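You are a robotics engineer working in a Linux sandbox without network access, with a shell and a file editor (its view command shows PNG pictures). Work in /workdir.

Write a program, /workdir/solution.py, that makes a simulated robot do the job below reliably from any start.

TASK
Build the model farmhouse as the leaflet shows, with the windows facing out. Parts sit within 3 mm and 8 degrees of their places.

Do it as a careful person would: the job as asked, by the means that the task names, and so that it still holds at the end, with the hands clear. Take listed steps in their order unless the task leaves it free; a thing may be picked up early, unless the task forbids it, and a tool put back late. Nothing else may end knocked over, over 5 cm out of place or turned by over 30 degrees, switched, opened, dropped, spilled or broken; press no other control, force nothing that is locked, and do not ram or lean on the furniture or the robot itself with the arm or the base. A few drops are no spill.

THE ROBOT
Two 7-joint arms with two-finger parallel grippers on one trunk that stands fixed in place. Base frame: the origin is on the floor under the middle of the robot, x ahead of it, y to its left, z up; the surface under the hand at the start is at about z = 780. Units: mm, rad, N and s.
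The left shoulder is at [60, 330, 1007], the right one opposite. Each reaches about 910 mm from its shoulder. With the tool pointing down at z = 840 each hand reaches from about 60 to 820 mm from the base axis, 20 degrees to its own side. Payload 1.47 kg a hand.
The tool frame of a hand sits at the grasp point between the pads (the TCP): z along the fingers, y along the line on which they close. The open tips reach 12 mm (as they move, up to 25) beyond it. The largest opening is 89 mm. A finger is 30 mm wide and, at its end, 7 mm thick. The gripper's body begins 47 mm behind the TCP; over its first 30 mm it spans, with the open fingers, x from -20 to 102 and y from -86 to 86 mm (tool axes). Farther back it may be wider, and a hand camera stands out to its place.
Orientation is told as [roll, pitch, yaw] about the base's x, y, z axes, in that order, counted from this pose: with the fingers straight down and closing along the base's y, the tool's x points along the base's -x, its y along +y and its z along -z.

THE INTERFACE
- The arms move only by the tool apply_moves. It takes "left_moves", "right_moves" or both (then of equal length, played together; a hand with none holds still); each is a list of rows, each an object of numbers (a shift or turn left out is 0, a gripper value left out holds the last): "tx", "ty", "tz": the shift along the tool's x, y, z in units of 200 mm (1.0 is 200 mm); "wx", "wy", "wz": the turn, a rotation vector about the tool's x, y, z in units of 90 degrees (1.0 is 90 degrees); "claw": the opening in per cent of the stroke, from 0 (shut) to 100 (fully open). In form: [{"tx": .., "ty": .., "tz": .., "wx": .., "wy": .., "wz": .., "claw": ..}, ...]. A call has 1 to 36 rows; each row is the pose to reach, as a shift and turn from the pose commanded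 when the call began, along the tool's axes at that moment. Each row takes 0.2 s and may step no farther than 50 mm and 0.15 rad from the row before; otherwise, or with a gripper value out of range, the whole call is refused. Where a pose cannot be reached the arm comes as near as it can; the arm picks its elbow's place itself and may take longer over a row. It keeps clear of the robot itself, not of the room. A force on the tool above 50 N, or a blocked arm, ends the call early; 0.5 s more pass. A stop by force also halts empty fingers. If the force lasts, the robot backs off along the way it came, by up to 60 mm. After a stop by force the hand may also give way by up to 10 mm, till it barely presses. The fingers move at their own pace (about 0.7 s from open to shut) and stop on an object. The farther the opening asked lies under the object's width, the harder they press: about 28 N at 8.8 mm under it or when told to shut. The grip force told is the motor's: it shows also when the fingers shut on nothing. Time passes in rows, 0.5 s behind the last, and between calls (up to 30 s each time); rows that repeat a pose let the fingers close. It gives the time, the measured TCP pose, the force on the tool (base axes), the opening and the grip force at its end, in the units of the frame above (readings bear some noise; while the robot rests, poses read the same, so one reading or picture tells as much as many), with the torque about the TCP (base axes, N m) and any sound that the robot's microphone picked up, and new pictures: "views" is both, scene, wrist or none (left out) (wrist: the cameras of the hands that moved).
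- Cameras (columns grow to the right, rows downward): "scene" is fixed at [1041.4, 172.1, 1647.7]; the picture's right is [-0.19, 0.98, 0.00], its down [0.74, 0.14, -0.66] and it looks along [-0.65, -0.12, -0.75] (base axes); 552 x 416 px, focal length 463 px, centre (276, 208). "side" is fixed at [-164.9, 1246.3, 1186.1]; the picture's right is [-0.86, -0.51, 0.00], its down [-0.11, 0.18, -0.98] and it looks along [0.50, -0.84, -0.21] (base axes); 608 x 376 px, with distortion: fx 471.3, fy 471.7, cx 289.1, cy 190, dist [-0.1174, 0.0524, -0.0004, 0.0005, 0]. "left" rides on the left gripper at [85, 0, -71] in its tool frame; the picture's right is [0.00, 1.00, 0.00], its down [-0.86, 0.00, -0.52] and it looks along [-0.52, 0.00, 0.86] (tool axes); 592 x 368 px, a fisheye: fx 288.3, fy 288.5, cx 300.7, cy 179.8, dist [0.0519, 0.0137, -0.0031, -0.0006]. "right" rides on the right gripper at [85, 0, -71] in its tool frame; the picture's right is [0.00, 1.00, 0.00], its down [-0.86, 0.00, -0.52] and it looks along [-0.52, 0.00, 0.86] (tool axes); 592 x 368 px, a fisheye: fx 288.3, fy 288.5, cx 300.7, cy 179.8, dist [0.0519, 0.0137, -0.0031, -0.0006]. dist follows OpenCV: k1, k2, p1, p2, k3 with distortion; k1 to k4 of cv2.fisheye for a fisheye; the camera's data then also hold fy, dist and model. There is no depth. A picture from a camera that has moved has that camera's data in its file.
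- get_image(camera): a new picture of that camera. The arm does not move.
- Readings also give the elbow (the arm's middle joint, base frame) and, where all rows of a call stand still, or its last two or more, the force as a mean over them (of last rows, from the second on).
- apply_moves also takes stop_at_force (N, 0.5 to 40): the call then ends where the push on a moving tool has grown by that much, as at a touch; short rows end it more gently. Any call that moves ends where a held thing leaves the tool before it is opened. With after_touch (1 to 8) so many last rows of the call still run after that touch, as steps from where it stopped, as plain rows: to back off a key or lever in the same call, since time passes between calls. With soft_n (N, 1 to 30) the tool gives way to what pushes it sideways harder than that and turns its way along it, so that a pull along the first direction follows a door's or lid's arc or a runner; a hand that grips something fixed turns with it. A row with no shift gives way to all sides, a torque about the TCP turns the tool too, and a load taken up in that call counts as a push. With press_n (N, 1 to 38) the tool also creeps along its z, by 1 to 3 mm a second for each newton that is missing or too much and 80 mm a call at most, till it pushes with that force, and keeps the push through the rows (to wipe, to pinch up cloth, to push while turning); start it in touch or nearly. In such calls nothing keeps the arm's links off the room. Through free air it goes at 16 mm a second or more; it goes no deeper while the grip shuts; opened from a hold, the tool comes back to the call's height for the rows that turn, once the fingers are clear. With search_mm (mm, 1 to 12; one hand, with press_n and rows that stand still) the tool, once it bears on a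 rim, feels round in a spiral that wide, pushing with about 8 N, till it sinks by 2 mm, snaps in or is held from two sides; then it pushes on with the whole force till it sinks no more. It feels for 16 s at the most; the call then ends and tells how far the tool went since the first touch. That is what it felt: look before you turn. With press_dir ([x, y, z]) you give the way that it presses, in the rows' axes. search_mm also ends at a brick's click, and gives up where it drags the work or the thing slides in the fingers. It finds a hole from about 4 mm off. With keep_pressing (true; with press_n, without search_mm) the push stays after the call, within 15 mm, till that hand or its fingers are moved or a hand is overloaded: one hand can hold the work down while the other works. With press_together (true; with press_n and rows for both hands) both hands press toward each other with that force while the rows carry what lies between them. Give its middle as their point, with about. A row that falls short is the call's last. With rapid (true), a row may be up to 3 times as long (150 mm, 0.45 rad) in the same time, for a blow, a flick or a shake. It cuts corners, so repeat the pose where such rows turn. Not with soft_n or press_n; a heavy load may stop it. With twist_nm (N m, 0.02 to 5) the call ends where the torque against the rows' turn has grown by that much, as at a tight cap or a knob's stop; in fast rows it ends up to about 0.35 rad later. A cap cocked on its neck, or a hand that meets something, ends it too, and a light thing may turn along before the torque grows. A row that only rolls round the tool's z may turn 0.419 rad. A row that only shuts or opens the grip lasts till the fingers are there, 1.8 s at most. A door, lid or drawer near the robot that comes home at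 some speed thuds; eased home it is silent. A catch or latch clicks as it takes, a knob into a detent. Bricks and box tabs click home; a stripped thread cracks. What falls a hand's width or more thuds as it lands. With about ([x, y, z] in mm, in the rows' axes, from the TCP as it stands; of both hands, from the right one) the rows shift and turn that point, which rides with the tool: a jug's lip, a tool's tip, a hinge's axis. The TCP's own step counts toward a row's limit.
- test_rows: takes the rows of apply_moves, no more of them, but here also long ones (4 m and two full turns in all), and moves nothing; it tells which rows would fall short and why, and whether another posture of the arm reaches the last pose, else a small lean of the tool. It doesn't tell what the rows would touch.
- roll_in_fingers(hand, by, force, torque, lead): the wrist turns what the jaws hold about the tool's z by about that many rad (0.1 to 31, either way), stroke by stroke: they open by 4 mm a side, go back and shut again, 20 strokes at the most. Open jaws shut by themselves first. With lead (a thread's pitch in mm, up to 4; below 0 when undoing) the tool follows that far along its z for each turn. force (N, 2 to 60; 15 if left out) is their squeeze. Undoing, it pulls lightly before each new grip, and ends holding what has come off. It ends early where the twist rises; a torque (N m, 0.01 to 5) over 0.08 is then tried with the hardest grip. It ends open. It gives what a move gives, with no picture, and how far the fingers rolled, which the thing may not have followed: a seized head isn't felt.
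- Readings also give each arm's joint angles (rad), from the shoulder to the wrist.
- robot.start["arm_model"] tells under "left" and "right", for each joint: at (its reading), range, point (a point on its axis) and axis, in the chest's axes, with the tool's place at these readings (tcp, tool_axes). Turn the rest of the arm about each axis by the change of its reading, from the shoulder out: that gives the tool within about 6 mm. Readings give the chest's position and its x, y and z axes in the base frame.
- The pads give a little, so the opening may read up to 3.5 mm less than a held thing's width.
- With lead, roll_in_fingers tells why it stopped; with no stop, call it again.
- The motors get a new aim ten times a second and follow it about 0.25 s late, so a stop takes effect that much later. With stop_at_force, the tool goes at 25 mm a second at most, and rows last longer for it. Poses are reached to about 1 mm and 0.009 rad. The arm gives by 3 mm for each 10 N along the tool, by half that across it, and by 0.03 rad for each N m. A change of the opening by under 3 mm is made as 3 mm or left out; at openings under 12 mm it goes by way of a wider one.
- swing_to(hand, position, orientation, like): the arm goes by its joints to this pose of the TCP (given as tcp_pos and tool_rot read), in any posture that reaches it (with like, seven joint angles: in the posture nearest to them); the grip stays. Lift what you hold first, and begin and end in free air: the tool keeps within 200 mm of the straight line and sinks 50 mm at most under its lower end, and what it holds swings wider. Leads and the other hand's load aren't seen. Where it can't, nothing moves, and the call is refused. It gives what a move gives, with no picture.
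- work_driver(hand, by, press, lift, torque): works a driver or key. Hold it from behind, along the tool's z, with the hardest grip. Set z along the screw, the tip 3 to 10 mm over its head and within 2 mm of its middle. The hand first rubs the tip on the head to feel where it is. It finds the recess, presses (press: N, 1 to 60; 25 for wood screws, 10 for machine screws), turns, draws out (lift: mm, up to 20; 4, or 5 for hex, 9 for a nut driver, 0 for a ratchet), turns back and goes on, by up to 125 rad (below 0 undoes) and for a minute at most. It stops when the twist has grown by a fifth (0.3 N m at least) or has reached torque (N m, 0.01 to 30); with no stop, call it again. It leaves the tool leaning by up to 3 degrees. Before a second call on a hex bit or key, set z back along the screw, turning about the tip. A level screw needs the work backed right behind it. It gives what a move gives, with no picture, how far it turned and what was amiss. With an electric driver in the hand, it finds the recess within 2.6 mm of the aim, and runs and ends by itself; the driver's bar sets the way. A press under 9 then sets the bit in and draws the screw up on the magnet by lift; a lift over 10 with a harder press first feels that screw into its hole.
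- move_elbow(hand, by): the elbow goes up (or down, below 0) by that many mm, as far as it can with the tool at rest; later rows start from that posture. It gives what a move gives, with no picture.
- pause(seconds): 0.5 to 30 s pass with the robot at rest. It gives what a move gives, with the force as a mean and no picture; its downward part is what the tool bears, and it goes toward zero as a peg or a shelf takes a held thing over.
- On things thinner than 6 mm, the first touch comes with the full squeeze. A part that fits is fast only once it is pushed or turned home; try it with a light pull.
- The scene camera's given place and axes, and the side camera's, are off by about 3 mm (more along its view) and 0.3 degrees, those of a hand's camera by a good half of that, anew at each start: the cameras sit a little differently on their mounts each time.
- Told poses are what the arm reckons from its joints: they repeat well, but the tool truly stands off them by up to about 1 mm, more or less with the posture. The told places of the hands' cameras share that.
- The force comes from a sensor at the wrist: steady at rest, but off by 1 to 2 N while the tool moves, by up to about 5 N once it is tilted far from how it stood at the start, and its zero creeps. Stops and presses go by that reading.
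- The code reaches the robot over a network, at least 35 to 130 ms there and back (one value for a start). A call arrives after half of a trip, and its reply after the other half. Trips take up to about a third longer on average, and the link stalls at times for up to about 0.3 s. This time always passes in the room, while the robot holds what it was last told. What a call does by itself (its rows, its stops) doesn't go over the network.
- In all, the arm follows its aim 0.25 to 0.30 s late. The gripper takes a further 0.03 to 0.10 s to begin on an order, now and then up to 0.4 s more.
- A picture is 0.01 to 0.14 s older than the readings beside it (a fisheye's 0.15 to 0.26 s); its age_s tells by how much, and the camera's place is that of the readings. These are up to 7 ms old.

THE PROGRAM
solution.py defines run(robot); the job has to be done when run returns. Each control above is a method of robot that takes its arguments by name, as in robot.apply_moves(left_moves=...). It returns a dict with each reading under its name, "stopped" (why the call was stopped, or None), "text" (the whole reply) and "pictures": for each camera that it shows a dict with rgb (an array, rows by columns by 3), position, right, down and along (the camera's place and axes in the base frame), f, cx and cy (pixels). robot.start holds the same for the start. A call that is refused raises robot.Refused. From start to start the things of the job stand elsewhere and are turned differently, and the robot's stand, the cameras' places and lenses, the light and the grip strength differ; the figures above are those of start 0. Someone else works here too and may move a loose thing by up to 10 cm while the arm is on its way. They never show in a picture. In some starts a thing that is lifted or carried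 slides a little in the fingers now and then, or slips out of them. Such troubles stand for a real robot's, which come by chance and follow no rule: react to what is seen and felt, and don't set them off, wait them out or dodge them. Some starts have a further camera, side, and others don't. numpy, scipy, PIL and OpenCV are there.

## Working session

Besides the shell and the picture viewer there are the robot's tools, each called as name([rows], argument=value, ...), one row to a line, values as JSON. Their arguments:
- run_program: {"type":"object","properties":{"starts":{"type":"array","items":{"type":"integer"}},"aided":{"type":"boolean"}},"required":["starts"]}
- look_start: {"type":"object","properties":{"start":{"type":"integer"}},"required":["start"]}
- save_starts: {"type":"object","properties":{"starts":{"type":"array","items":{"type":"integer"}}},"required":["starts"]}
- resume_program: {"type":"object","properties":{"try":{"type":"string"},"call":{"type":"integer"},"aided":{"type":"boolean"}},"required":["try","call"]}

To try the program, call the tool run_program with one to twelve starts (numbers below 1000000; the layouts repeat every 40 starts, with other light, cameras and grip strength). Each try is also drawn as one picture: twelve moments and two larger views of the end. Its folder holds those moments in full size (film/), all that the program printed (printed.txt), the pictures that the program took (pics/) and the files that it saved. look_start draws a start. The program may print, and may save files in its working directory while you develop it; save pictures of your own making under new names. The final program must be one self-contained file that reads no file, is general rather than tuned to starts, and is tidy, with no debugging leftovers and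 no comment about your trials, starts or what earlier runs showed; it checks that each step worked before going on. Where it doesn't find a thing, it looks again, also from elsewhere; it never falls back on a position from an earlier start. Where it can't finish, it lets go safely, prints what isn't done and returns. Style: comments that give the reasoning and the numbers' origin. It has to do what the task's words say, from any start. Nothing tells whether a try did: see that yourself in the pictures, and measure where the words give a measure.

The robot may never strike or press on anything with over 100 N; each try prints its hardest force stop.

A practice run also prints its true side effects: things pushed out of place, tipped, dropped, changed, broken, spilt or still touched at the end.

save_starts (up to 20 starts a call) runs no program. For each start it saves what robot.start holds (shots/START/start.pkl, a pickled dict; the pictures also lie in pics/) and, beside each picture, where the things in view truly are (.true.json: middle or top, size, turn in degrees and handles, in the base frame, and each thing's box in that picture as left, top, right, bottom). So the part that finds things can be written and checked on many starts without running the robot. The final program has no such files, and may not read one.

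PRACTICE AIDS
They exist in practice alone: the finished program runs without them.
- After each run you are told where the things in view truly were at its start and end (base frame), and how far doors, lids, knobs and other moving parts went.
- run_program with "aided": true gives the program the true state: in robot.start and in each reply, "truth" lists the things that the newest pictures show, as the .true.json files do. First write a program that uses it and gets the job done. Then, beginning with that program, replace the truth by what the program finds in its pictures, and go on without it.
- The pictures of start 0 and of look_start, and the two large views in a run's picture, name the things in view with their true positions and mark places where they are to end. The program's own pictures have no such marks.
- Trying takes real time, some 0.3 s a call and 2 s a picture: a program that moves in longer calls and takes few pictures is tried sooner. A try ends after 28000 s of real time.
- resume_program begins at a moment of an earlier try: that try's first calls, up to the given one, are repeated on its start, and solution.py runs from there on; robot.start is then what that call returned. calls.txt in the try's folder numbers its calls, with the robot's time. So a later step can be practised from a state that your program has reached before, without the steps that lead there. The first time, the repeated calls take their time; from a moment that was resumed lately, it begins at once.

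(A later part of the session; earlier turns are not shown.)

```bash
cd /workdir && cat src/e_scene.py src/g_plan.py
```

```text
# ----------------------------------------------------------------------------------------------
# What stands where, and how to get about without touching it.
# ----------------------------------------------------------------------------------------------
class Part:
    """unseen holds the turns that bring to -y those sides of a long beam that may yet have windows.
    A part is trusted once a search has found it where one poor picture failed to show it."""

    def __init__(self, kind, pose):
        self.kind, self.pose, self.unseen, self.trusted = kind, pose, spins(2) if kind is LONG else [], False

    @property
    def middle(self):
        return apply(self.pose, self.kind.shape.middle)


def find_board(views):
    """The place and heading at which a rectangle of the mat's size covers the most green."""
    cell, best = 4, (-np.inf, None)
    points = grid(np.arange(0, 1200, cell), np.arange(-1000, 1000, cell), MAT_Z)[:, :, 0]
    green = np.zeros(points.shape[:2], np.float32)
    for view in views:
        r, g, b = np.moveaxis(sample(view.smooth, view.project(points)), -1, 0)
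        seen = view.sees(points.reshape(-1, 3)).reshape(green.shape)
        green += seen * np.where((g > 1.1 * r) & (g > b), 1, -0.5)
    for yaw in range(-20, 21):
        inside = apply(turn(Z, -yaw), grid(np.arange(-75, 76), np.arange(-130, 131), 0)[:, :, 0] * cell)
        mat = np.clip((MAT.high[:2] - np.abs(inside[..., :2])) / cell + 0.5, 0, 1).prod(-1)
        cover = cv2.filter2D(green, -1, (mat / mat.sum()).astype(np.float32), borderType=cv2.BORDER_CONSTANT)
        if cover.max() > best[0]:
            best = cover.max(), shift(*points.reshape(-1, 3)[cover.argmax()]) @ turn(Z, yaw)
    return fit([(MAT, UPRIGHT)], best[1], views, [], [5, 5, 0.1, 0.1, 0.1, 1], (5, 4, 3, 2)) if best[0] > 0.15 else None


def mat_tone(view, board):
    """The mat's tone as this camera shows it, against which all paints are judged."""
    points = apply(board, MAT.face)
    points = points[view.sees(points) & (unit(view.eye - points)[:, 2] > 0.5)]
    tones = sample(view.tones, view.project(points)[:, None])[:, 0]
    return np.median(tones[tones[:, 1] <= np.median(tones[:, 1])], axis=0) if len(points) > 50 else np.zeros(3)


def surface(shape, T):
    return apply(T, np.vstack([shape.edge, shape.face[::2]]))


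def clearances(solid, T, points, limit=30):
    """How far each piece of the solid, put at T, is from the nearest of the points."""
    local = apply(inv(T), points)
    near = local[((local > solid.low - limit) & (local < solid.high + limit)).all(1)]
    return solid.gaps(near).min(0, initial=limit)


class Scene:
    def __init__(self, board):
        self.board, self.parts, self.lost = board, [], []
        self.leaflet = board @ LEAFLET_PLACE

    def lose(self, part):
        """The part's pose now only tells where to look for it."""
        if part in self.parts:
            self.parts.remove(part)
            self.lost.append(part)

    def regain(self, part):
        if part in self.lost:
            self.lost.remove(part)
            self.parts.append(part)

    def solids(self, *without):
        return [(LEAFLET, self.leaflet), *((p.kind.shape, p.pose) for p in self.parts if p not in without)]

    def obstacles(self, *without):
        """Points on everything but the flat ground, 5 mm apart or less on the parts. A lost part
        may stand anywhere within 100 mm of its last place, so it gets a lid that wide."""
        lids = [grid(*[np.arange(-1, 1.01, 0.07) * (100 + p.kind.shape.radius)] * 2, MAT_Z + p.kind.shape.high[2]).reshape(-1, 3)
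                + p.middle * [1, 1, 0] for p in self.lost]
        return np.vstack([apply(self.board, BOARD.edge), *lids, *(surface(*item) for item in self.solids(*without))])

    def ground(self, points):
        on_board = (np.abs(apply(inv(self.board), points)[..., :2]) <= BOARD.high[:2]).all(-1)
        return np.where(on_board, MAT_Z, TABLE_Z)

    def room(self, arm, T, gap, points):
        """The least distance of the hand at T, its forearm and its load from anything."""
        moving = [(hand(round(gap)), T)] + ([(arm.load.kind.shape, T @ arm.grip)] if arm.load else [])
        _, _, _, wrist, elbow = arm.posture(T)
        tall = points[points[:, 2] > min(wrist[2], elbow[2]) - 90]
        share = np.clip((tall - wrist) @ (elbow - wrist) / arm.FORE ** 2, 0, 1)
        forearm = np.linalg.norm(tall - wrist - share[:, None] * (elbow - wrist), axis=1).min(initial=200) - 60
        return min(forearm, *(min(clearances(solid, at, points).min(), apply(at, solid.corners)[:, 2].min() - MAT_Z)
                              for solid, at in moving))

    def route(self, arm, goal, gap):
        """The lowest of a few ways to the goal that stays within reach and clear of everything."""
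        start, points, gap = arm.pose, self.obstacles(arm.load), max(gap, arm.gap)
        ends = [max(self.room(arm, T, gap, points), 0) for T in (start, goal)]

        def clear(poses):
            # The arm cuts corners, so the room asked for grows to 25 mm away from the two ends.
            for T in poses[np.argsort(np.arange(len(poses)) % 5, kind='stable')]:
                need = min(25, *(0.8 * room + 0.2 * (apart(T, end)[0] + apart(T, end)[1]) - 2
                                 for room, end in zip(ends, (start, goal))))
                if self.room(arm, T, gap, points) < need:
                    return False
            return True

        for lift, back in sorted(itertools.product((None, 0, 30, 70, 120, 180), (0, 80, 180)),
                                 key=lambda way: (-20 if way[0] is None else way[0]) + way[1]):
            vias = [start.copy(), goal.copy()]
            for via in vias:
                via[2, 3] = via[2, 3] if lift is None else max(start[2, 3], goal[2, 3]) + lift
                via[:2, 3] += back * unit(arm.shoulder[:2] + [150, 0] - via[:2, 3])
            # The last joint cannot turn round and round: take the way that does not pass its end.
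            for extra in (0, -1, 1):
                middle = line(*vias, extra_turns=extra)
                if np.abs(np.diff([arm.roll, *arm.posture(middle)[2]])).max() < 120:
                    break
            legs = [line(start, vias[0]), middle, line(vias[1], goal)]
            poses = np.concatenate([leg for leg, begin in zip(legs, (start, *vias)) if sum(apart(begin, leg[-1])) > 0.5] or legs[2:])
            spare, bend = arm.posture(poses)[:2]
            if (spare.min() > min(5, spare[0] - 1) and spare.max() < max(420, spare[0] + 1) and bend.min() > min(8, bend[0] - 1)
                    and clear(poses) and arm.can_follow(poses)):
                return poses
        return None

    def travel(self, arm, goal, gap=None, look=False):
        """Takes the hand to the goal. False if there is no way there."""
        poses = self.route(arm, goal, arm.gap if gap is None else gap)
        if poses is None:
            return False
        stopped = arm.follow(poses, gap, look)
        if stopped:
            raise Trouble(f'the {arm.name} arm was stopped on its way ({stopped})')
        return True

    def look(self, arm, eye, targets):
        """A picture from the eye's place, with the hand turned to show most of the targets; or None."""
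        poses = np.array([turn(Z, yaw) @ turn(Y, pitch) @ DOWN for yaw in range(0, 360, 30) for pitch in (-13, 0, 13, 26)])
        cameras = poses @ CAMERA
        poses[:, :3, 3] = eye - cameras[:, :3, 3]
        # The picture spans 56 degrees to either side and 36 up and down; the fingers fill its lower part.
        aside, below = np.degrees(np.arcsin(unit(targets - eye) @ cameras[:, :3, :2])).transpose(2, 0, 1)
        hidden = np.array([hand_in_view(round(arm.gap)).hides(CAMERA[:3, 3], apply(inv(T), targets)) for T in poses])
        shown = ((~hidden & (np.abs(aside) < 50) & (below > -30) & (below < 20)) * (1 - (aside / 110) ** 2)).mean(1)
        strain, roll = arm.strain(poses), arm.posture(poses)[2]
        points = self.obstacles(arm.load)
        ranked = [k for k in np.argsort(np.abs(roll - arm.roll) / 90 + 2 * strain - 10 * shown) if strain[k] < 1 and shown[k] > 0.3]
        roomy = (poses[k] for k in ranked if self.room(arm, poses[k], arm.gap, points) > 20)
        if not any(self.travel(arm, T, look=True) for T in itertools.islice(roomy, 3)):
            return None
        arm.view.blockers += [(arm.load.kind.shape, arm.load.pose)] if arm.load else []
        return arm.view


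# ----------------------------------------------------------------------------------------------
# Choosing a grasp that suits both where a part lies and where it is to go.
# ----------------------------------------------------------------------------------------------
HOVER = 50
# By how much the fingers open beyond the part, the room that they then need, and what that tightness costs.
OPENINGS = ((8, 1.8, 0.0), (5.5, 1.3, 0.7), (3.5, 0.8, 2.0))
Plan = collections.namedtuple('Plan', 'cost arm part tool lean width gap goal')


@functools.cache
def grasps(kind):
    """Tool poses in the part's axes, their widths, and their flaws: a small contact, or one far from the middle."""
    found = []
    for spin, width, patch in kind.pinches:
        solid = [kind.shape.gaps(apply(spin, patch + s * (width / 2 - 1.5) * Y)).min(1) < 0.3 for s in BOTH]
        patch, own = patch[solid[0] & solid[1]], []
        middle, asides = patch.mean(0), np.unique(np.round(patch[:, 0].max() * np.array([-0.6, -0.25, 0, 0.25, 0.6]) / 4) * 4)
        for angle, aside in itertools.product(range(0, 360, 15), asides):
            T = shift(*middle + aside * X) @ turn(Y, angle) @ DOWN
            x, _, z = apply(inv(T), patch).T
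            depths = np.where(np.abs(x) < 13.5, z, np.inf)
            # The pads are 29 mm wide and end 1.1 mm short of the tips.
            for front in np.arange(depths.min() + 2, min(depths.min() + 28, z[np.abs(x) < 13.5].max() + 1.5), 1.5):
                touched = patch[depths <= front]
                own.append((spin @ T @ shift(z=front + 1.1 - tip_of(width)), len(touched), abs(touched[:, 0].mean() - middle[0])))
        most = max(count for _, count, _ in own)
        found += [(T @ turn(Z, flip), width, 0.5 * (most / count - 1) + lever / 25)
                  for T, count, lever in own if count > 0.12 * most for flip in (0, 180)]
    return tuple(map(np.array, zip(*found)))


def raised(T, height):
    """Tool poses backed off, as nearly straight up as the plane of the fingers allows."""
    closing, out = T[..., :3, 1], T.copy()
    out[..., :3, 3] += height * unit(Z - closing[..., 2:] * closing)
    return out


def stand_off(arm, T):
    """Where the hand waits above T to look; drawn in toward the shoulder if the arm would be stretched."""
    above = raised(T, HOVER)
    above[:2, 3] += max(0, 12 - arm.posture(above)[0]) * unit(arm.shoulder[:2] - above[:2, 3])
    return above


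def awkwardness(scene, arm, poses, widths):
    """What it costs to work at each of the tool poses; infinite where that cannot be done."""
    tilt = angle_of(-poses[..., 2, 2])
    tips = poses[..., :3, 3] + tip_of(widths)[..., None] * poses[..., :3, 2]
    lowest = tips[..., 2] - 12 * np.abs(poses[..., 2, 0]) - (widths / 2 + 7) * np.abs(poses[..., 2, 1])
    possible = (tilt < 62) & (lowest > scene.ground(tips) + 1.2)
    for T in arm.refused:
        # A trace above 2.8 means less than 25 degrees between the two.
        possible &= (np.linalg.norm(poses[..., :3, 3] - T[:3, 3], axis=-1) > 80) | ((poses * T)[..., :3, :3].sum((-2, -1)) < 2.8)
    cost = np.full(tilt.shape, np.inf)
    strain = np.maximum(arm.strain(poses[possible]), arm.strain(raised(poses[possible], HOVER / 2)))
    cost[possible] = np.where(strain < 1, 2.5 * strain + (tilt[possible] / 30) ** 2, np.inf)
    return cost


def opening(scene, T, width, others, own, leeway=0):
    """The widest opening with which the hand can come down to T and go up again, and its cost.
    others and own are the points of all other things and of the part itself. leeway is added to all clearances."""
    others = others[np.linalg.norm(others - T[:3, 3], axis=1) < 330]

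    def clear(gap, height, points, margin):
        solid, at = hand(round(gap)), raised(T, height)
        corners, fingers_end = apply(at, solid.corners), sum(len(piece) for piece, _ in solid.pieces[:6])
        # Things that are not known, such as a pad of paper, may lie about: only the fingers go that low.
        if (corners[:fingers_end, 2] - scene.ground(corners[:fingers_end])).min() + leeway < 1.2 or corners[fingers_end:, 2].min() + leeway < MAT_Z + 14:
            return False
        room = clearances(solid, at, points, 8) + leeway
        return room[:6].min() > margin and room[6:].min() > 3 * margin

    if clear(width, 0, others, 0.3):
        everything = np.vstack([others, own])
        for slack, margin, cost in OPENINGS:
            if all(clear(width + slack, height, everything, margin) for height in (0, 8, 20, 35)):
                return width + slack, cost
    return None, np.inf


def plan_carry(scene, arm, part, goals, bound=np.inf, askew=0):
    """The easiest way for the arm to take the part to one of the goals (poses of the part), if there
    is one that costs less than bound. The fingers take it askew by that many degrees, which
    reaches farther; the part comes square in them as it is lifted."""
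    tools, widths, flaws = grasps(part.kind)
    lean = shift(z=18) @ turn(X, askew) @ shift(z=-18)
    picks = part.pose @ tools @ lean
    cost = flaws + abs(askew) / 4 + awkwardness(scene, arm, picks, widths)
    tools, widths, picks, cost = (values[cost < bound] for values in (tools, widths, picks, cost))
    places = goals[:, None] @ tools
    costs = cost + awkwardness(scene, arm, places, widths)
    goal_index, index = np.nonzero(costs < bound)
    # Less turning of the last joint is quicker and swings the part about less.
    roll, last_roll = arm.posture(picks[index])[2], arm.posture(places[goal_index, index])[2]
    costs = costs[goal_index, index] + np.abs(last_roll - roll) / 400 + np.abs(roll - arm.roll) / 800
    others, shape, best = scene.obstacles(part), part.kind.shape, None
    at_pick = functools.cache(lambda k: opening(scene, picks[k], widths[k], others, surface(shape, part.pose)))
    for n in np.argsort(costs)[:1500]:
        k, goal = index[n], goals[goal_index[n]]
        if costs[n] >= bound:
            break
        gap, tight = at_pick(k)
        if costs[n] + tight < bound:
            total = costs[n] + tight + opening(scene, goal @ tools[k], widths[k], others, surface(shape, goal))[1]
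            if total < bound:
                bound, best = total, Plan(total, arm, part, tools[k], lean, widths[k], gap, goal)
    return best


def pickups(scene, arm, part):
    """Plans that only lift the part, the easiest first, each clearly unlike those before."""
    tools, widths, flaws = grasps(part.kind)
    cost = flaws + awkwardness(scene, arm, part.pose @ tools, widths)
    others, own, given = scene.obstacles(part), surface(part.kind.shape, part.pose), []
    for k in np.argsort(cost)[:np.isfinite(cost).sum()]:
        if all(apart(tools[k], T)[0] > 10 or apart(tools[k], T)[1] > 20 for T in given):
            gap, tight = opening(scene, part.pose @ tools[k], widths[k], others, own)
            if gap:
                given.append(tools[k])
                yield Plan(cost[k] + tight, arm, part, tools[k], UPRIGHT, widths[k], gap, None)


@contextlib.contextmanager
def offered(scene, part, tool, grip, gap):
    """The scene as it is while a hand at this tool pose holds the part out for the other."""
    holder, before = Part(hand_as_part(round(gap)), tool), part.pose
    scene.parts.append(holder)
    part.pose = tool @ grip
    try:
        yield
    finally:
        scene.parts.remove(holder)
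        part.pose = before


def plan_offer(scene, giver, taker, part, goals, bound):
    """A plan to hold the part out so that the other hand can take it on to one of the goals. Each
    hand leans inward by 45 degrees, which gives the quarter turn that no single grasp can make."""
    best = None
    for plan in itertools.islice(pickups(scene, giver, part), 16):
        for spin in spins(2):
            tool = shift(400, 0, 1000) @ turn(X, -45 * giver.side) @ spin @ DOWN
            cost = plan.cost + 2.5 * giver.strain(tool)
            if cost < bound and giver.strain(tool) < 1 and scene.room(giver, tool, plan.gap, scene.obstacles(part)) > 25:
                with offered(scene, part, tool, inv(plan.tool), plan.width):
                    onward = plan_carry(scene, taker, part, goals, bound - cost)
                if onward:
                    bound = cost + onward.cost
                    best = plan._replace(cost=bound, goal=tool @ inv(plan.tool))
    return best


def both_ways(kind, T):
    """All poses in which the part fills the same patch of the mat as at T."""
    poses = [about(apply(T, kind.shape.middle), spin) @ T @ twin for spin in spins(2) for twin in kind.twins]
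    return np.array([U for k, U in enumerate(poses) if all(apart(U, V)[1] > 1 for V in poses[:k])])


def free_spots(scene, part, rest, near_to):
    """Poses in which the part could lie on the mat with room for the fingers, the nearest first."""
    cell, size = 3, MAT.high[:2] + 12
    taken = np.ones((2 * size // cell).astype(int) + 1, np.uint8)
    points = apply(inv(scene.board), scene.obstacles(part))
    taken[tuple(((points[(np.abs(points[:, :2]) < size).all(1) & (points[:, 2] > 1), :2] + size) // cell).astype(int).T)] = 0
    room = cell * cv2.distanceTransform(cv2.erode(taken, np.ones((3, 3))), cv2.DIST_L2, 3)
    spots = []
    for yaw in range(0, 180, 30):
        T = turn(Z, yaw) @ lying(part.kind.shape, rest)
        centres = grid(np.arange(-120, 121, 15), np.arange(-435, 436, 15)).reshape(-1, 1, 2)
        covered = centres + apply(T, part.kind.shape.edge[::9])[:, :2]
        inside = (np.abs(covered) < MAT.high[:2] - 6).all((1, 2))
        least = room[tuple(((covered[inside] + size) // cell).astype(int).T)].min(0)
        spots += [(clearance, scene.board @ shift(*centre[0], 0.4) @ T) for centre, clearance in zip(centres[inside], least) if clearance > 10]
    spots.sort(key=lambda spot: np.linalg.norm(spot[1][:2, 3] - near_to[:2]) - 8 * min(spot[0], 28))
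    kept = []
    for _, T in spots:
        if all(apart(T, U)[0] > 70 or apart(T, U)[1] > 45 for U in kept):
            kept.append(T)
            yield T
```

```bash
cd /workdir && cat src/h_handle.py
```

```text
# ----------------------------------------------------------------------------------------------
# Taking a part and setting it down.
# ----------------------------------------------------------------------------------------------
# Shutting 6 mm under a part's width grips with about 20 N, some thirty times the roof's weight.
SQUEEZE = 6
# The longest pins and notches engage over 10 mm.
ENTRY = 12
# How far a part on the ground, one in a hand, and the house may be from where they are thought to be (see fit).
ON_GROUND, IN_AIR, STANDING = (3, 3, 1, 1, 1, 3), (2, 2, 2, 1.5, 1.5, 1.5), (2, 2, 1.5, 0.3, 0.3, 1)


def go(scene, arm, goal, gap=None):
    """Takes the hand to the goal, and gives the picture from there."""
    if not scene.travel(arm, goal, gap, look=True):
        arm.refused.append(goal)
        raise Trouble(f'the {arm.name} arm has no way to where it is needed')
    return arm.view


def move(arm, goal, step=15, look=False):
    """A short straight move that is known to be free."""
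    stopped = arm.follow(line(arm.pose, goal, step), look=look)
    if stopped:
        raise Trouble(f'the {arm.name} arm was stopped ({stopped})')
    return arm.view


def lower(arm, T, start, step, beyond=0):
    """From start mm above T, goes down to T and a little beyond, till it feels a touch; gives how far
    above T it ended. A stop takes 0.25 s, in which rows of 1 mm add 4 N and rows of 2.5 mm add 10 N.
    The joints stick by up to 0.5 mm; that drops out if the move before this one went down too."""
    top = raised(T, start)
    arm.follow([*line(arm.pose, top, 5), top, *line(top, raised(T, -beyond), step)], stop_at_force=2)
    return (arm.pose[:3, 3] - T[:3, 3]) @ (raised(T, 1) - T)[:3, 3]


def confirm(scene, part, view, spread=ON_GROUND):
    """Brings the part's pose up to date with a new picture. If it is not there, it counts as lost."""
    score, T = refine(part.kind, part.pose, [view], scene.solids(part), spread)
    if score > SEEN:
        part.pose = T
    elif not part.trusted:
        scene.lose(part)
        raise Trouble(f'the {part.kind.name} is no longer where it was')
    part.trusted = False


def grasp(scene, plan, spread=ON_GROUND):
    """Shuts the fingers on the part where it is."""
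    arm, part, expected = plan.arm, plan.part, plan.part.pose
    confirm(scene, part, go(scene, arm, stand_off(arm, part.pose @ plan.tool @ plan.lean), plan.gap), spread)
    part.pose = part.kind.settled(part.pose)
    distance, angle = part.kind.misfit(part.pose, expected)
    if distance > 4 or angle > 6:
        raise Trouble(f'the {part.kind.name} lies {distance:.0f} mm and {angle:.0f} degrees from where it was')
    T = part.pose @ plan.tool @ plan.lean
    move(arm, raised(T, 30), 8)
    short = lower(arm, T, 25, 2.5)
    # An early touch, as on a pad of paper beside the part, does no harm if the pads still reach over it.
    tip = apply(arm.pose, [0, 0, tip_of(plan.width)])
    if short > 1.5 and not (short < 9 and apply(part.pose, part.kind.shape.corners)[:, 2].max() > tip[2] + 3.5):
        scene.lose(part)
        raise Trouble(f'the fingers met something {short:.0f} mm above their grip on the {part.kind.name}')
    # The fingers centre the part between them; in their plane it stays where it lay.
    x, _, z = (inv(T) @ arm.pose)[:3, 3]
    arm.set_gap(plan.width - SQUEEZE)
    arm.load, arm.grip, arm.width = part, inv(T @ shift(x, 0, z) @ inv(plan.lean)) @ part.pose, plan.width
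    if abs(arm.gap - plan.width) > 3:
        arm.load = None
        arm.set_gap(plan.gap)
        scene.lose(part)
        raise Trouble(f'the fingers missed the {part.kind.name}')


def see_load(arm):
    """Measures how the load sits in the fingers; False if the picture does not tell. It can only slide and
    turn in the plane of the pads, and now and then it does, so the fit is also begun from several such slides."""
    shape, pads = arm.load.kind.shape, shift(z=tip_of(arm.width) - 7)

    def fitted(slide, spread, reaches):
        start = arm.pose @ pads @ slide @ inv(pads) @ arm.grip
        T = fit([(shape, UPRIGHT)], start, [arm.view], [], np.array(spread), reaches, arm.pose @ pads)
        return agreement(shape, T, [arm.view], []), T

    def worth(item):
        # A fit that lies farther from what was known has to score better, by up to 60 per cent.
        distance, angle = apart(item[1] @ inv(arm.grip) @ pads, arm.pose @ pads)
        return item[0] / min(1 + distance / 50 + angle / 20, 1.6)

    if not arm.holds():
        raise Trouble(f'the {arm.load.kind.name} has left the fingers')
    fits = [fitted(shift(x, 0, z) @ turn(Y, angle), (3, 0.4, 3, 0.3, 6, 0.3), (7, 5, 3, 2, 2))
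            for x, z, angle in itertools.product((0, -6, 6), (0, 5), (0, -12, 12))]
    score, T = max(*fits, *(fitted(shift(z=z), (1, 0.4, 1, 0.3, 1.5, 0.3), (4, 3, 2, 2)) for z in (0, 2.5)), key=worth)
    if score > SEEN / 2:
        arm.load.pose, arm.grip = T, inv(arm.pose) @ T
    return score > SEEN / 2


def release_gap(scene, arm, goal):
    """The opening for letting go of the load at the goal; None if the hand has no room there."""
    return opening(scene, goal @ inv(arm.grip), arm.width, scene.obstacles(arm.load), surface(arm.load.kind.shape, goal), 1)[0]


def release(arm, gap):
    """Lets go and backs off."""
    arm.load = None
    arm.set_gap(gap)
    move(arm, raised(arm.pose, HOVER / 2), 8)
    move(arm, stand_off(arm, raised(arm.pose, -HOVER / 2)))


def set_down(scene, arm, goal):
    """Lays the load on the mat. If it is not clear how it hangs, that is done by feel from higher up."""
    part = arm.load
    go(scene, arm, stand_off(arm, goal @ inv(arm.grip)))
    known = see_load(arm)
    gap = release_gap(scene, arm, goal) or arm.width + 8
    if known:
        move(arm, raised(goal @ inv(arm.grip), 25), 8)
    short = lower(arm, goal @ inv(arm.grip), 6 if known else HOVER, 1.2, 4)
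    if known and short > 4:
        raise Trouble(f'something lies where the {part.kind.name} was to be set down')
    part.pose = part.kind.settled(part.pose)
    release(arm, gap)
    confirm(scene, part, arm.look())
    part.pose = part.kind.settled(part.pose)


def catch_height(kind):
    """How much too high a part stands that has caught: by a notch or the trough's pit, else by a pin."""
    return COURSE / 2 if kind in (*LOGS, TROUGH) else 8


def feel_rim(arm, T, house):
    """T, corrected in height by a touch: off its place both ways, a log lies on top of the two below.
    It goes 5 mm inward, where a push cannot lever them up, and 9 mm along, away from the balcony."""
    inward = -np.round(unit(apply(inv(house) @ T @ arm.grip, np.zeros(3))[:2]))
    beside = shift(*house[:3, :2] @ (5 * inward + 9 * np.abs(inward[::-1]))) @ T
    move(arm, raised(beside, ENTRY + 5), 5)
    error = lower(arm, beside, ENTRY + 5, 1, -4) - COURSE
    T = raised(T, error if abs(error) < 4 else 0)
    move(arm, raised(T, ENTRY + 4), 5)
    return T


def straighten(arm, T):
    """Draws the seated load to the middle of its play, which leaves the next part all of its own."""
    for _ in range(3):
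        step = difference(T, arm.pose)
        if np.abs(step[:2]).max() > 0.45 or abs(step[5]) > 0.007:
            move(arm, T)


def insert(scene, arm, house, locate):
    """Sets the load into the house. locate gives its goal from a picture. The goal and the load are
    measured in the same picture, so that the errors of arm and camera drop out."""
    def aim():
        if not see_load(arm):
            raise Trouble(f'it is not clear how the {kind.name} sits in the fingers')
        goal = locate(arm.view)
        gap = release_gap(scene, arm, goal)
        if gap is None:
            raise Trouble(f'the fingers have no room to set the {kind.name} in as they hold it')
        return goal, goal @ inv(arm.grip), gap

    kind = arm.load.kind
    # The play is 1 mm each way and nothing is chamfered. After a catch, feel round in steps of a little less.
    offsets = sorted(0.85 * grid(range(-2, 3), range(-2, 3), 0).reshape(-1, 3), key=np.linalg.norm)
    _, T, _ = aim()
    # With the short lift a log stays in the notch that it has found and draws it along till the other fits too.
    for count, lift in ((9, ENTRY), (9, 2.5), (21, ENTRY)):
        move(arm, raised(T, ENTRY + 10), 8, look=True)
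        goal, T, gap = aim()
        if kind in LOGS:
            T = feel_rim(arm, T, house.pose)
        move(arm, raised(T, ENTRY), 5)
        height = ENTRY
        for offset in offsets[:count]:
            height = lower(arm, shift(*goal[:3, :3] @ offset) @ T, min(height + lift, ENTRY), 1, 4)
            if not arm.holds():
                raise Trouble(f'the {kind.name} has left the fingers')
            if height < catch_height(kind) / 2:
                straighten(arm, raised(T, height + 0.5))
                return release(arm, gap)
    raise Trouble(f'the {kind.name} catches on the way into its place')


def is_seated(scene, part, goal, view):
    """Whether the picture shows every corner of the part much nearer its place than a catch would leave it.
    The play allows it 1 mm sideways, so the fit is told that anything more is rather a matter of height."""
    shape = part.kind.shape
    angle = np.degrees(0.7 / shape.radius)
    fits = [refine(part.kind, T, [view], scene.solids(part), (0.7, 0.7, 2, 3 * angle, 3 * angle, angle))
            for T in (goal, part.pose, shift(z=catch_height(part.kind)) @ goal)]
    score, T = max(fits, key=first)
    if score > SEEN:
        part.pose = T
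    off = np.linalg.norm(apply(T, shape.corners) - apply(goal, shape.corners), axis=1).max()
    return score > SEEN and off < min(0.67 * catch_height(part.kind), 4)
```

```bash
cd /workdir && cat src/i_job.py
```

```text
# ----------------------------------------------------------------------------------------------
# The job.
# ----------------------------------------------------------------------------------------------
class Builder:
    def __init__(self, robot):
        self.arms = [Arm(robot, name) for name in ('left', 'right')]
        self.scene = None
        # What is built so far counts as one part with the base. Of the parts that locate others, the places are kept.
        self.house, self.places = Part(BASE, None), {BASE: UPRIGHT}
        self.wanted = [kind for kind, _, _ in STEPS]

    def other(self, arm):
        return self.arms[arm is self.arms[0]]

    # Looking ------------------------------------------------------------------------------------
    def begin(self):
        """Finds the board, from the start poses or else from others as high up, and then the parts."""
        for x, yaw in ((None, 0), (350, 90), (450, 180)):
            for arm in self.arms if x else ():
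                arm.follow(line(arm.pose, shift(x, 300 * arm.side, 1150) @ turn(Z, yaw * arm.side) @ DOWN), look=True)
            board = find_board([arm.view for arm in self.arms])
            if board is not None:
                self.scene = Scene(board)
                for arm in self.arms:
                    arm.cast = mat_tone(arm.view, board)
                return
        raise Trouble('the board with the kit is not to be seen')

    def park(self, arm):
        """High up on its own side, out of the other arm's way and its pictures."""
        spot = shift(300, 430 * arm.side, 1080)
        if apart(arm.pose, spot)[0] > 30:
            poses = spot @ np.array(spins(12)) @ DOWN
            order = np.argsort(3 * arm.strain(poses) + np.abs(arm.posture(poses)[2] - arm.roll) / 180)
            any(self.scene.travel(arm, T) for T in poses[order[:4]])

    def view_from(self, eye, targets):
        """A picture by an empty hand and the nearer one if it can, higher up if something is in the way; as a list of one or none."""
        for arm in sorted(self.arms, key=lambda arm: (bool(arm.load), -arm.side * eye[1])):
            self.park(self.other(arm))
            for higher in (0, 60, 120):
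                view = self.scene.look(arm, eye + higher * Z, targets)
                if view:
                    return [view]
        return []

    def missing(self):
        """The kinds that are still needed and not in the scene, largest first. Windows are told apart later."""
        lacking = (collections.Counter(map(plain, [self.house.kind, *self.wanted]))
                   - collections.Counter(plain(part.kind) for part in self.scene.parts))
        return sorted(lacking.elements(), key=lambda kind: -kind.shape.radius)

    def find(self, views, low, high, fallen=False):
        """Looks in the pictures for all that is missing between two corners."""
        scene, layers = self.scene, Layers(views, low, high)
        for kind, count in collections.Counter(self.missing()).items():
            lost = [part for part in scene.lost if plain(part.kind) is kind]
            for T in detect(scene, layers, kind, count, [part.pose for part in lost], fallen and bool(lost)):
                part = next((part for part in lost if max(kind.misfit(T, part.pose)) < 4), None)
                if part:
                    part.pose, part.trusted = kind.twin_near(T, part.pose), True
                    scene.regain(part)
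                else:
                    scene.parts.append(Part(kind, T))
        self.house = next((part for part in scene.parts if part.kind is self.house.kind), self.house)
        scene.lost = [part for part in scene.lost if plain(part.kind) in self.missing()]
        for part in scene.parts:
            self.read_sides(part, views)

    def survey(self, zigzag):
        """Looks over the whole board and the table round it, in a zigzag 235 mm up."""
        scene, board = self.scene, self.scene.board
        field = apply(board, grid(np.linspace(-140, 190, 8), np.linspace(-540, 540, 25), 0).reshape(-1, 3))
        eyes = [apply(board, [(-80, 90)[(k + zigzag) % 2], y, 235]) for k, y in enumerate(np.linspace(-490, 490, 12))]
        views = [view for eye in sorted(eyes, key=lambda eye: (eye[1] > 0, abs(eye[1])))
                 for view in self.view_from(eye, field[np.linalg.norm(field - eye, axis=1) < 340])]
        # Whatever the pictures no longer show in its place has been moved.
        for part in [part for part in scene.parts if all(part is not arm.load for arm in self.arms)]:
            if refine(part.kind, part.pose, views, scene.solids(part))[0] < SEEN:
                scene.lose(part)
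        self.find(views, board[:3, 3] - [170, 580, 0], board[:3, 3] + [250, 580, 0])

    def search(self):
        """Looks for what is missing: first round where things were lost, then everywhere."""
        for part in list(self.scene.lost):
            if part in self.scene.lost:
                centre = np.array([*part.middle[:2], MAT_Z])
                targets = centre + grid(*[np.linspace(-110, 110, 7)] * 2, 0).reshape(-1, 3)
                ways = sorted(([-95, 0, 215], [-30, 95, 215], [-30, -95, 215], [75, 60, 215], [75, -60, 215]), key=lambda way: way[1])
                # Over the house the camera has to stand higher, to see what may lie on it.
                beside_house = np.linalg.norm((self.house.middle - centre)[:2]) < 200 and part is not self.house
                eye = centre + beside_house * max(self.house.kind.shape.high[2] - 70, 0) * Z
                views = [view for way in ways for view in self.view_from(eye + way, targets)]
                self.find(views, centre - 150, centre + 150, fallen=part is not self.house)
        for zigzag in (0, 1):
            if self.missing():
                self.survey(zigzag)
        # The others are low, or these pictures would have shown them.
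        self.scene.lost = [part for part in self.scene.lost if part is self.house]

    def read_sides(self, part, views):
        """Notes which sides of a long beam the pictures show plain, or that it is a window beam."""
        found = [has_windows(part.pose @ side, views, near(part.middle, self.scene.solids(part))) for side in part.unseen]
        if any(found):
            part.kind, part.pose, part.unseen = WINDOW, part.pose @ part.unseen[found.index(True)], []
        else:
            part.unseen = [side for side, windows in zip(part.unseen, found) if windows is None]

    def candidates(self, kind):
        """The loose parts that are surely of this kind; if need be, after a look at more sides of the long beams."""
        def sure():
            windows_known = sum(part.kind is WINDOW for part in self.scene.parts) >= self.wanted.count(WINDOW)
            return [part for part in self.scene.parts if part.kind is kind and (windows_known or not part.unseen)]

        for part in [part for part in self.scene.parts if part.unseen and plain(kind) is LONG]:
            for side, (out, up) in itertools.product(part.unseen, ((110, 170), (75, 150))):
                normal = -(part.pose @ side)[:3, 1]
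                if not sure() and any(side is other for other in part.unseen) and normal[2] > -0.3:
                    self.read_sides(part, self.view_from(part.middle + out * normal * [1, 1, 0] + up * Z, part.middle[None]))
        return sure()

    def track(self, parent, view):
        """Brings the house up to date with a picture, and gives the pose of the part in it that locates the next."""
        loose = self.scene.solids(self.house)
        score, T = refine(self.house.kind, self.house.pose, [view], loose, STANDING)
        if score > SEEN / 2:
            self.house.pose = T
        T = self.house.pose @ self.places[parent]
        if parent is not BASE:
            # That part has 1 mm of play itself, and may have been nudged.
            T = fit([(parent.shape, UPRIGHT)], T, [view], near(T[:3, 3], loose), np.array([1, 1, 0.2, 0.3, 0.3, 0.6]), (3, 2, 2))
        return T

    # Planning -----------------------------------------------------------------------------------
    def goals(self, kind, parent, place):
        return self.house.pose @ self.places[parent] @ place @ kind.twins

    def best_plan(self, parts, goals, bound=np.inf, askew=(0,)):
        best = None
        for part, arm, angle in itertools.product(parts, self.arms, askew):
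            # Changing hands takes a few seconds.
            change = 0.5 * (arm.pose[2, 3] > self.other(arm).pose[2, 3])
            plan = plan_carry(self.scene, arm, part, goals, bound - change, angle)
            if plan:
                best, bound = plan._replace(cost=plan.cost + change), plan.cost + change
        return best

    def spots(self, part, rest, count):
        """Free places on the mat, between the house and where both arms reach well."""
        return list(itertools.islice(free_spots(self.scene, part, rest, (self.house.middle + [400, 0, 0]) / 2), count))

    def spot_poses(self, part, rest, count):
        return np.reshape([T for spot in self.spots(part, rest, count) for T in both_ways(part.kind, spot)], (-1, 4, 4))

    def plan_stage(self, part, goals, bound, askew=(0,), rest=UPRIGHT):
        """A plan that lays the part on the mat, from where it goes to the goals for less than bound."""
        best, start = None, part.pose
        for spot in self.spots(part, rest, 12):
            part.pose = spot
            onward = self.best_plan([part], goals, bound)
            part.pose = start
            plan = onward and self.best_plan([part], both_ways(part.kind, spot), 3 * (bound - onward.cost), askew)
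            if plan:
                best, bound = plan, onward.cost + plan.cost / 3
                if bound < 2:
                    break
        return best

    # Carrying -----------------------------------------------------------------------------------
    def take(self, plan):
        self.park(self.other(plan.arm))
        grasp(self.scene, plan)
        move(plan.arm, stand_off(plan.arm, plan.arm.pose))

    def shift_part(self, plan):
        """Carries out a plan that ends on the mat, if there is one."""
        if plan:
            self.take(plan)
            set_down(self.scene, plan.arm, plan.goal)
        return bool(plan)

    def hand_over(self, part):
        """Stands the part upright on the mat by passing it from hand to hand. False if that cannot be done."""
        scene, goals, plan = self.scene, self.spot_poses(part, UPRIGHT, 4), None
        for arm in self.arms:
            plan = plan_offer(scene, arm, self.other(arm), part, goals, plan.cost if plan else 40) or plan
        if not plan:
            return False
        giver, taker = plan.arm, self.other(plan.arm)
        self.take(plan)
        go(scene, giver, plan.goal @ inv(plan.tool))
        see_load(giver)
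        with offered(scene, part, giver.pose, giver.grip, giver.gap):
            onward = plan_carry(scene, taker, part, goals)
            if not onward:
                raise Trouble(f'the {taker.name} hand cannot take the {part.kind.name} as it is held out')
            grasp(scene, onward, IN_AIR)
        release(giver, giver.width + 8)
        with offered(scene, part, taker.pose, taker.grip, taker.gap):
            self.park(giver)
        set_down(scene, taker, onward.goal)
        return True

    def put_down(self, arm):
        """Lays the load on the mat any way that its grip allows, upright if it can."""
        part = arm.load
        self.park(self.other(arm))
        for rest in (*part.kind.rests, DOWN @ arm.grip):
            goals = self.spot_poses(part, rest, 12)
            costs = awkwardness(self.scene, arm, goals @ inv(arm.grip), np.full(len(goals), arm.width)) + np.linspace(0, 2, len(goals))
            for goal in goals[np.argsort(costs)[:np.isfinite(costs).sum()]]:
                if release_gap(self.scene, arm, goal):
                    return set_down(self.scene, arm, goal)
        raise Trouble(f'there is no place to lay the {part.kind.name} down')

    def ease(self, part, goals):
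        """Does one thing that helps with a part that cannot be carried to the goals as it lies. False if nothing does."""
        upright, askew = part.kind.is_upright(part.pose), (0, -10, 10)
        if self.shift_part(self.plan_stage(part, goals, 30)) or not upright and self.hand_over(part):
            return True
        if self.shift_part(self.plan_stage(part, goals, 30, askew[1:])):
            return True
        # A part that lies on its head needs two quarter turns; one that is hard to reach is brought nearer as it lies.
        for rest in () if upright else part.kind.rests[1:]:
            poses = self.spot_poses(part, rest, 4)
            changed = [apart(T, part.pose)[0] > 120 or not part.kind.same_way_up(T, part.pose) for T in poses]
            if self.shift_part(self.best_plan([part], poses[changed], askew=askew)):
                return True
        own = surface(part.kind.shape, part.pose)
        gaps = {other: clearances(other.kind.shape, other.pose, own, 45).min() for other in self.scene.parts
                if other not in (part, self.house)}
        return any(self.shift_part(self.best_plan([other], self.spot_poses(other, rest, 4), askew=askew))
                   for other in sorted(gaps, key=gaps.get) if gaps[other] < 45 for rest in other.kind.rests)

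    def side_views(self, arm, part):
        """Pictures across the part's length and from about 45 degrees, where an end that stands too high shows."""
        size = part.kind.shape.high - part.kind.shape.low
        across = part.pose[:3, np.argmin(size[:2])] if size[:2].max() > 40 else unit(arm.pose[:3, 0] * [1, 1, 0])
        ways = sorted((across, -across), key=lambda way: way @ (self.house.middle - part.middle + 150 * X))
        for (out, up), way in itertools.product(((125, 125), (95, 150), (60, 190)), ways):
            view = self.scene.look(arm, part.middle + out * way + up * Z, surface(part.kind.shape, part.pose)[::20])
            if view:
                yield view

    def fit_in(self, plan, parent, place):
        """Carries the load to the house, sets it in, and checks that it sits there."""
        arm, part = plan.arm, plan.part
        as_held = place @ part.kind.twins[np.argmin([apart(plan.goal, T)[1] for T in self.goals(part.kind, parent, place)])]
        confirm(self.scene, self.house, go(self.scene, arm, stand_off(arm, plan.goal @ inv(arm.grip))), STANDING)
        insert(self.scene, arm, self.house, lambda view: self.track(parent, view) @ as_held)
        # The touch has told that it is seated, so one poor picture does not count against it.
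        for view in itertools.islice(self.side_views(arm, part), 3):
            located = self.track(parent, view)
            if is_seated(self.scene, part, located @ as_held, view):
                break
        else:
            self.scene.lose(part)
            raise Trouble(f'the {part.kind.name} does not sit in its place')
        self.places[part.kind] = inv(self.house.pose) @ located @ place
        pieces = self.house.kind.shape.pieces + posed(self.places[part.kind], part.kind.shape.pieces)
        self.house.kind = Kind('house', pieces, spins(1), spacing=3.0, sought=BASE.shape)
        self.scene.parts.remove(part)
        self.wanted.remove(part.kind)

    def advance(self, kind, parent, place):
        """One move toward having a part of this kind in this place. True when it is there."""
        if self.scene.lost or all(plain(part.kind) is not plain(kind) for part in self.scene.parts) or self.house.pose is None:
            self.search()
        if self.house not in self.scene.parts:
            raise Trouble('the house is not to be seen')
        for arm in self.arms:
            if arm.load:
                self.put_down(arm)
        parts, goals = self.candidates(kind), self.goals(kind, parent, place)
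        direct = self.best_plan(parts, goals)
        # A grasp that costs over 4 is a poor one to fit a part with, so rather take it anew from a better place.
        if direct and (direct.cost < 4 or not any(self.shift_part(self.plan_stage(part, goals, direct.cost - 1)) for part in parts)):
            self.take(direct)
            self.fit_in(direct, parent, place)
            return True
        # A long beam that lies on its side may be lying on windows.
        doubtful = [part for part in self.scene.parts if part.unseen and plain(kind) is LONG and part not in parts]
        if not direct and not any(self.ease(part, goals) for part in parts + doubtful):
            # What was taken for the part may be something else, so look again.
            for part in parts + doubtful:
                self.scene.lose(part)
            raise Trouble(f'no way was found to bring a {kind.name} to its place')
        return False

    def back_off(self):
        """After trouble: notes what has left the fingers, and lifts the hands clear."""
        for arm in self.arms:
            if arm.load and arm.holds():
                self.scene.regain(arm.load)
            elif arm.load:
                self.scene.lose(arm.load)
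                arm.load = None
                arm.set_gap(arm.width + 8)
        for arm, _ in itertools.product(self.arms, range(4)):
            if self.scene.room(arm, arm.pose, arm.gap, self.scene.obstacles(arm.load)) < 20:
                arm.follow(line(arm.pose, stand_off(arm, arm.pose), 8))

    def build(self):
        self.begin()
        for kind, parent, place in STEPS:
            for _ in range(12):
                try:
                    if self.advance(kind, parent, place):
                        break
                except Trouble as trouble:
                    print(trouble)
                    self.back_off()
            else:
                raise Trouble(f'the {kind.name} could not be set in')

    def finish(self):
        """Leaves both hands empty and clear of everything."""
        for arm in self.arms if self.scene else ():
            try:
                if arm.load:
                    self.put_down(arm)
                self.park(arm)
            except Trouble as trouble:
                print(trouble)
                self.back_off()


def plain(kind):
    return LONG if kind is WINDOW else kind


def run(robot):
    cv2.setNumThreads(1)
    builder = Builder(robot)
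    try:
        builder.build()
    except Trouble as trouble:
        print(f'Not done: {trouble}. Still to be set in: {", ".join(kind.name for kind in builder.wanted)}.')
    builder.finish()
```

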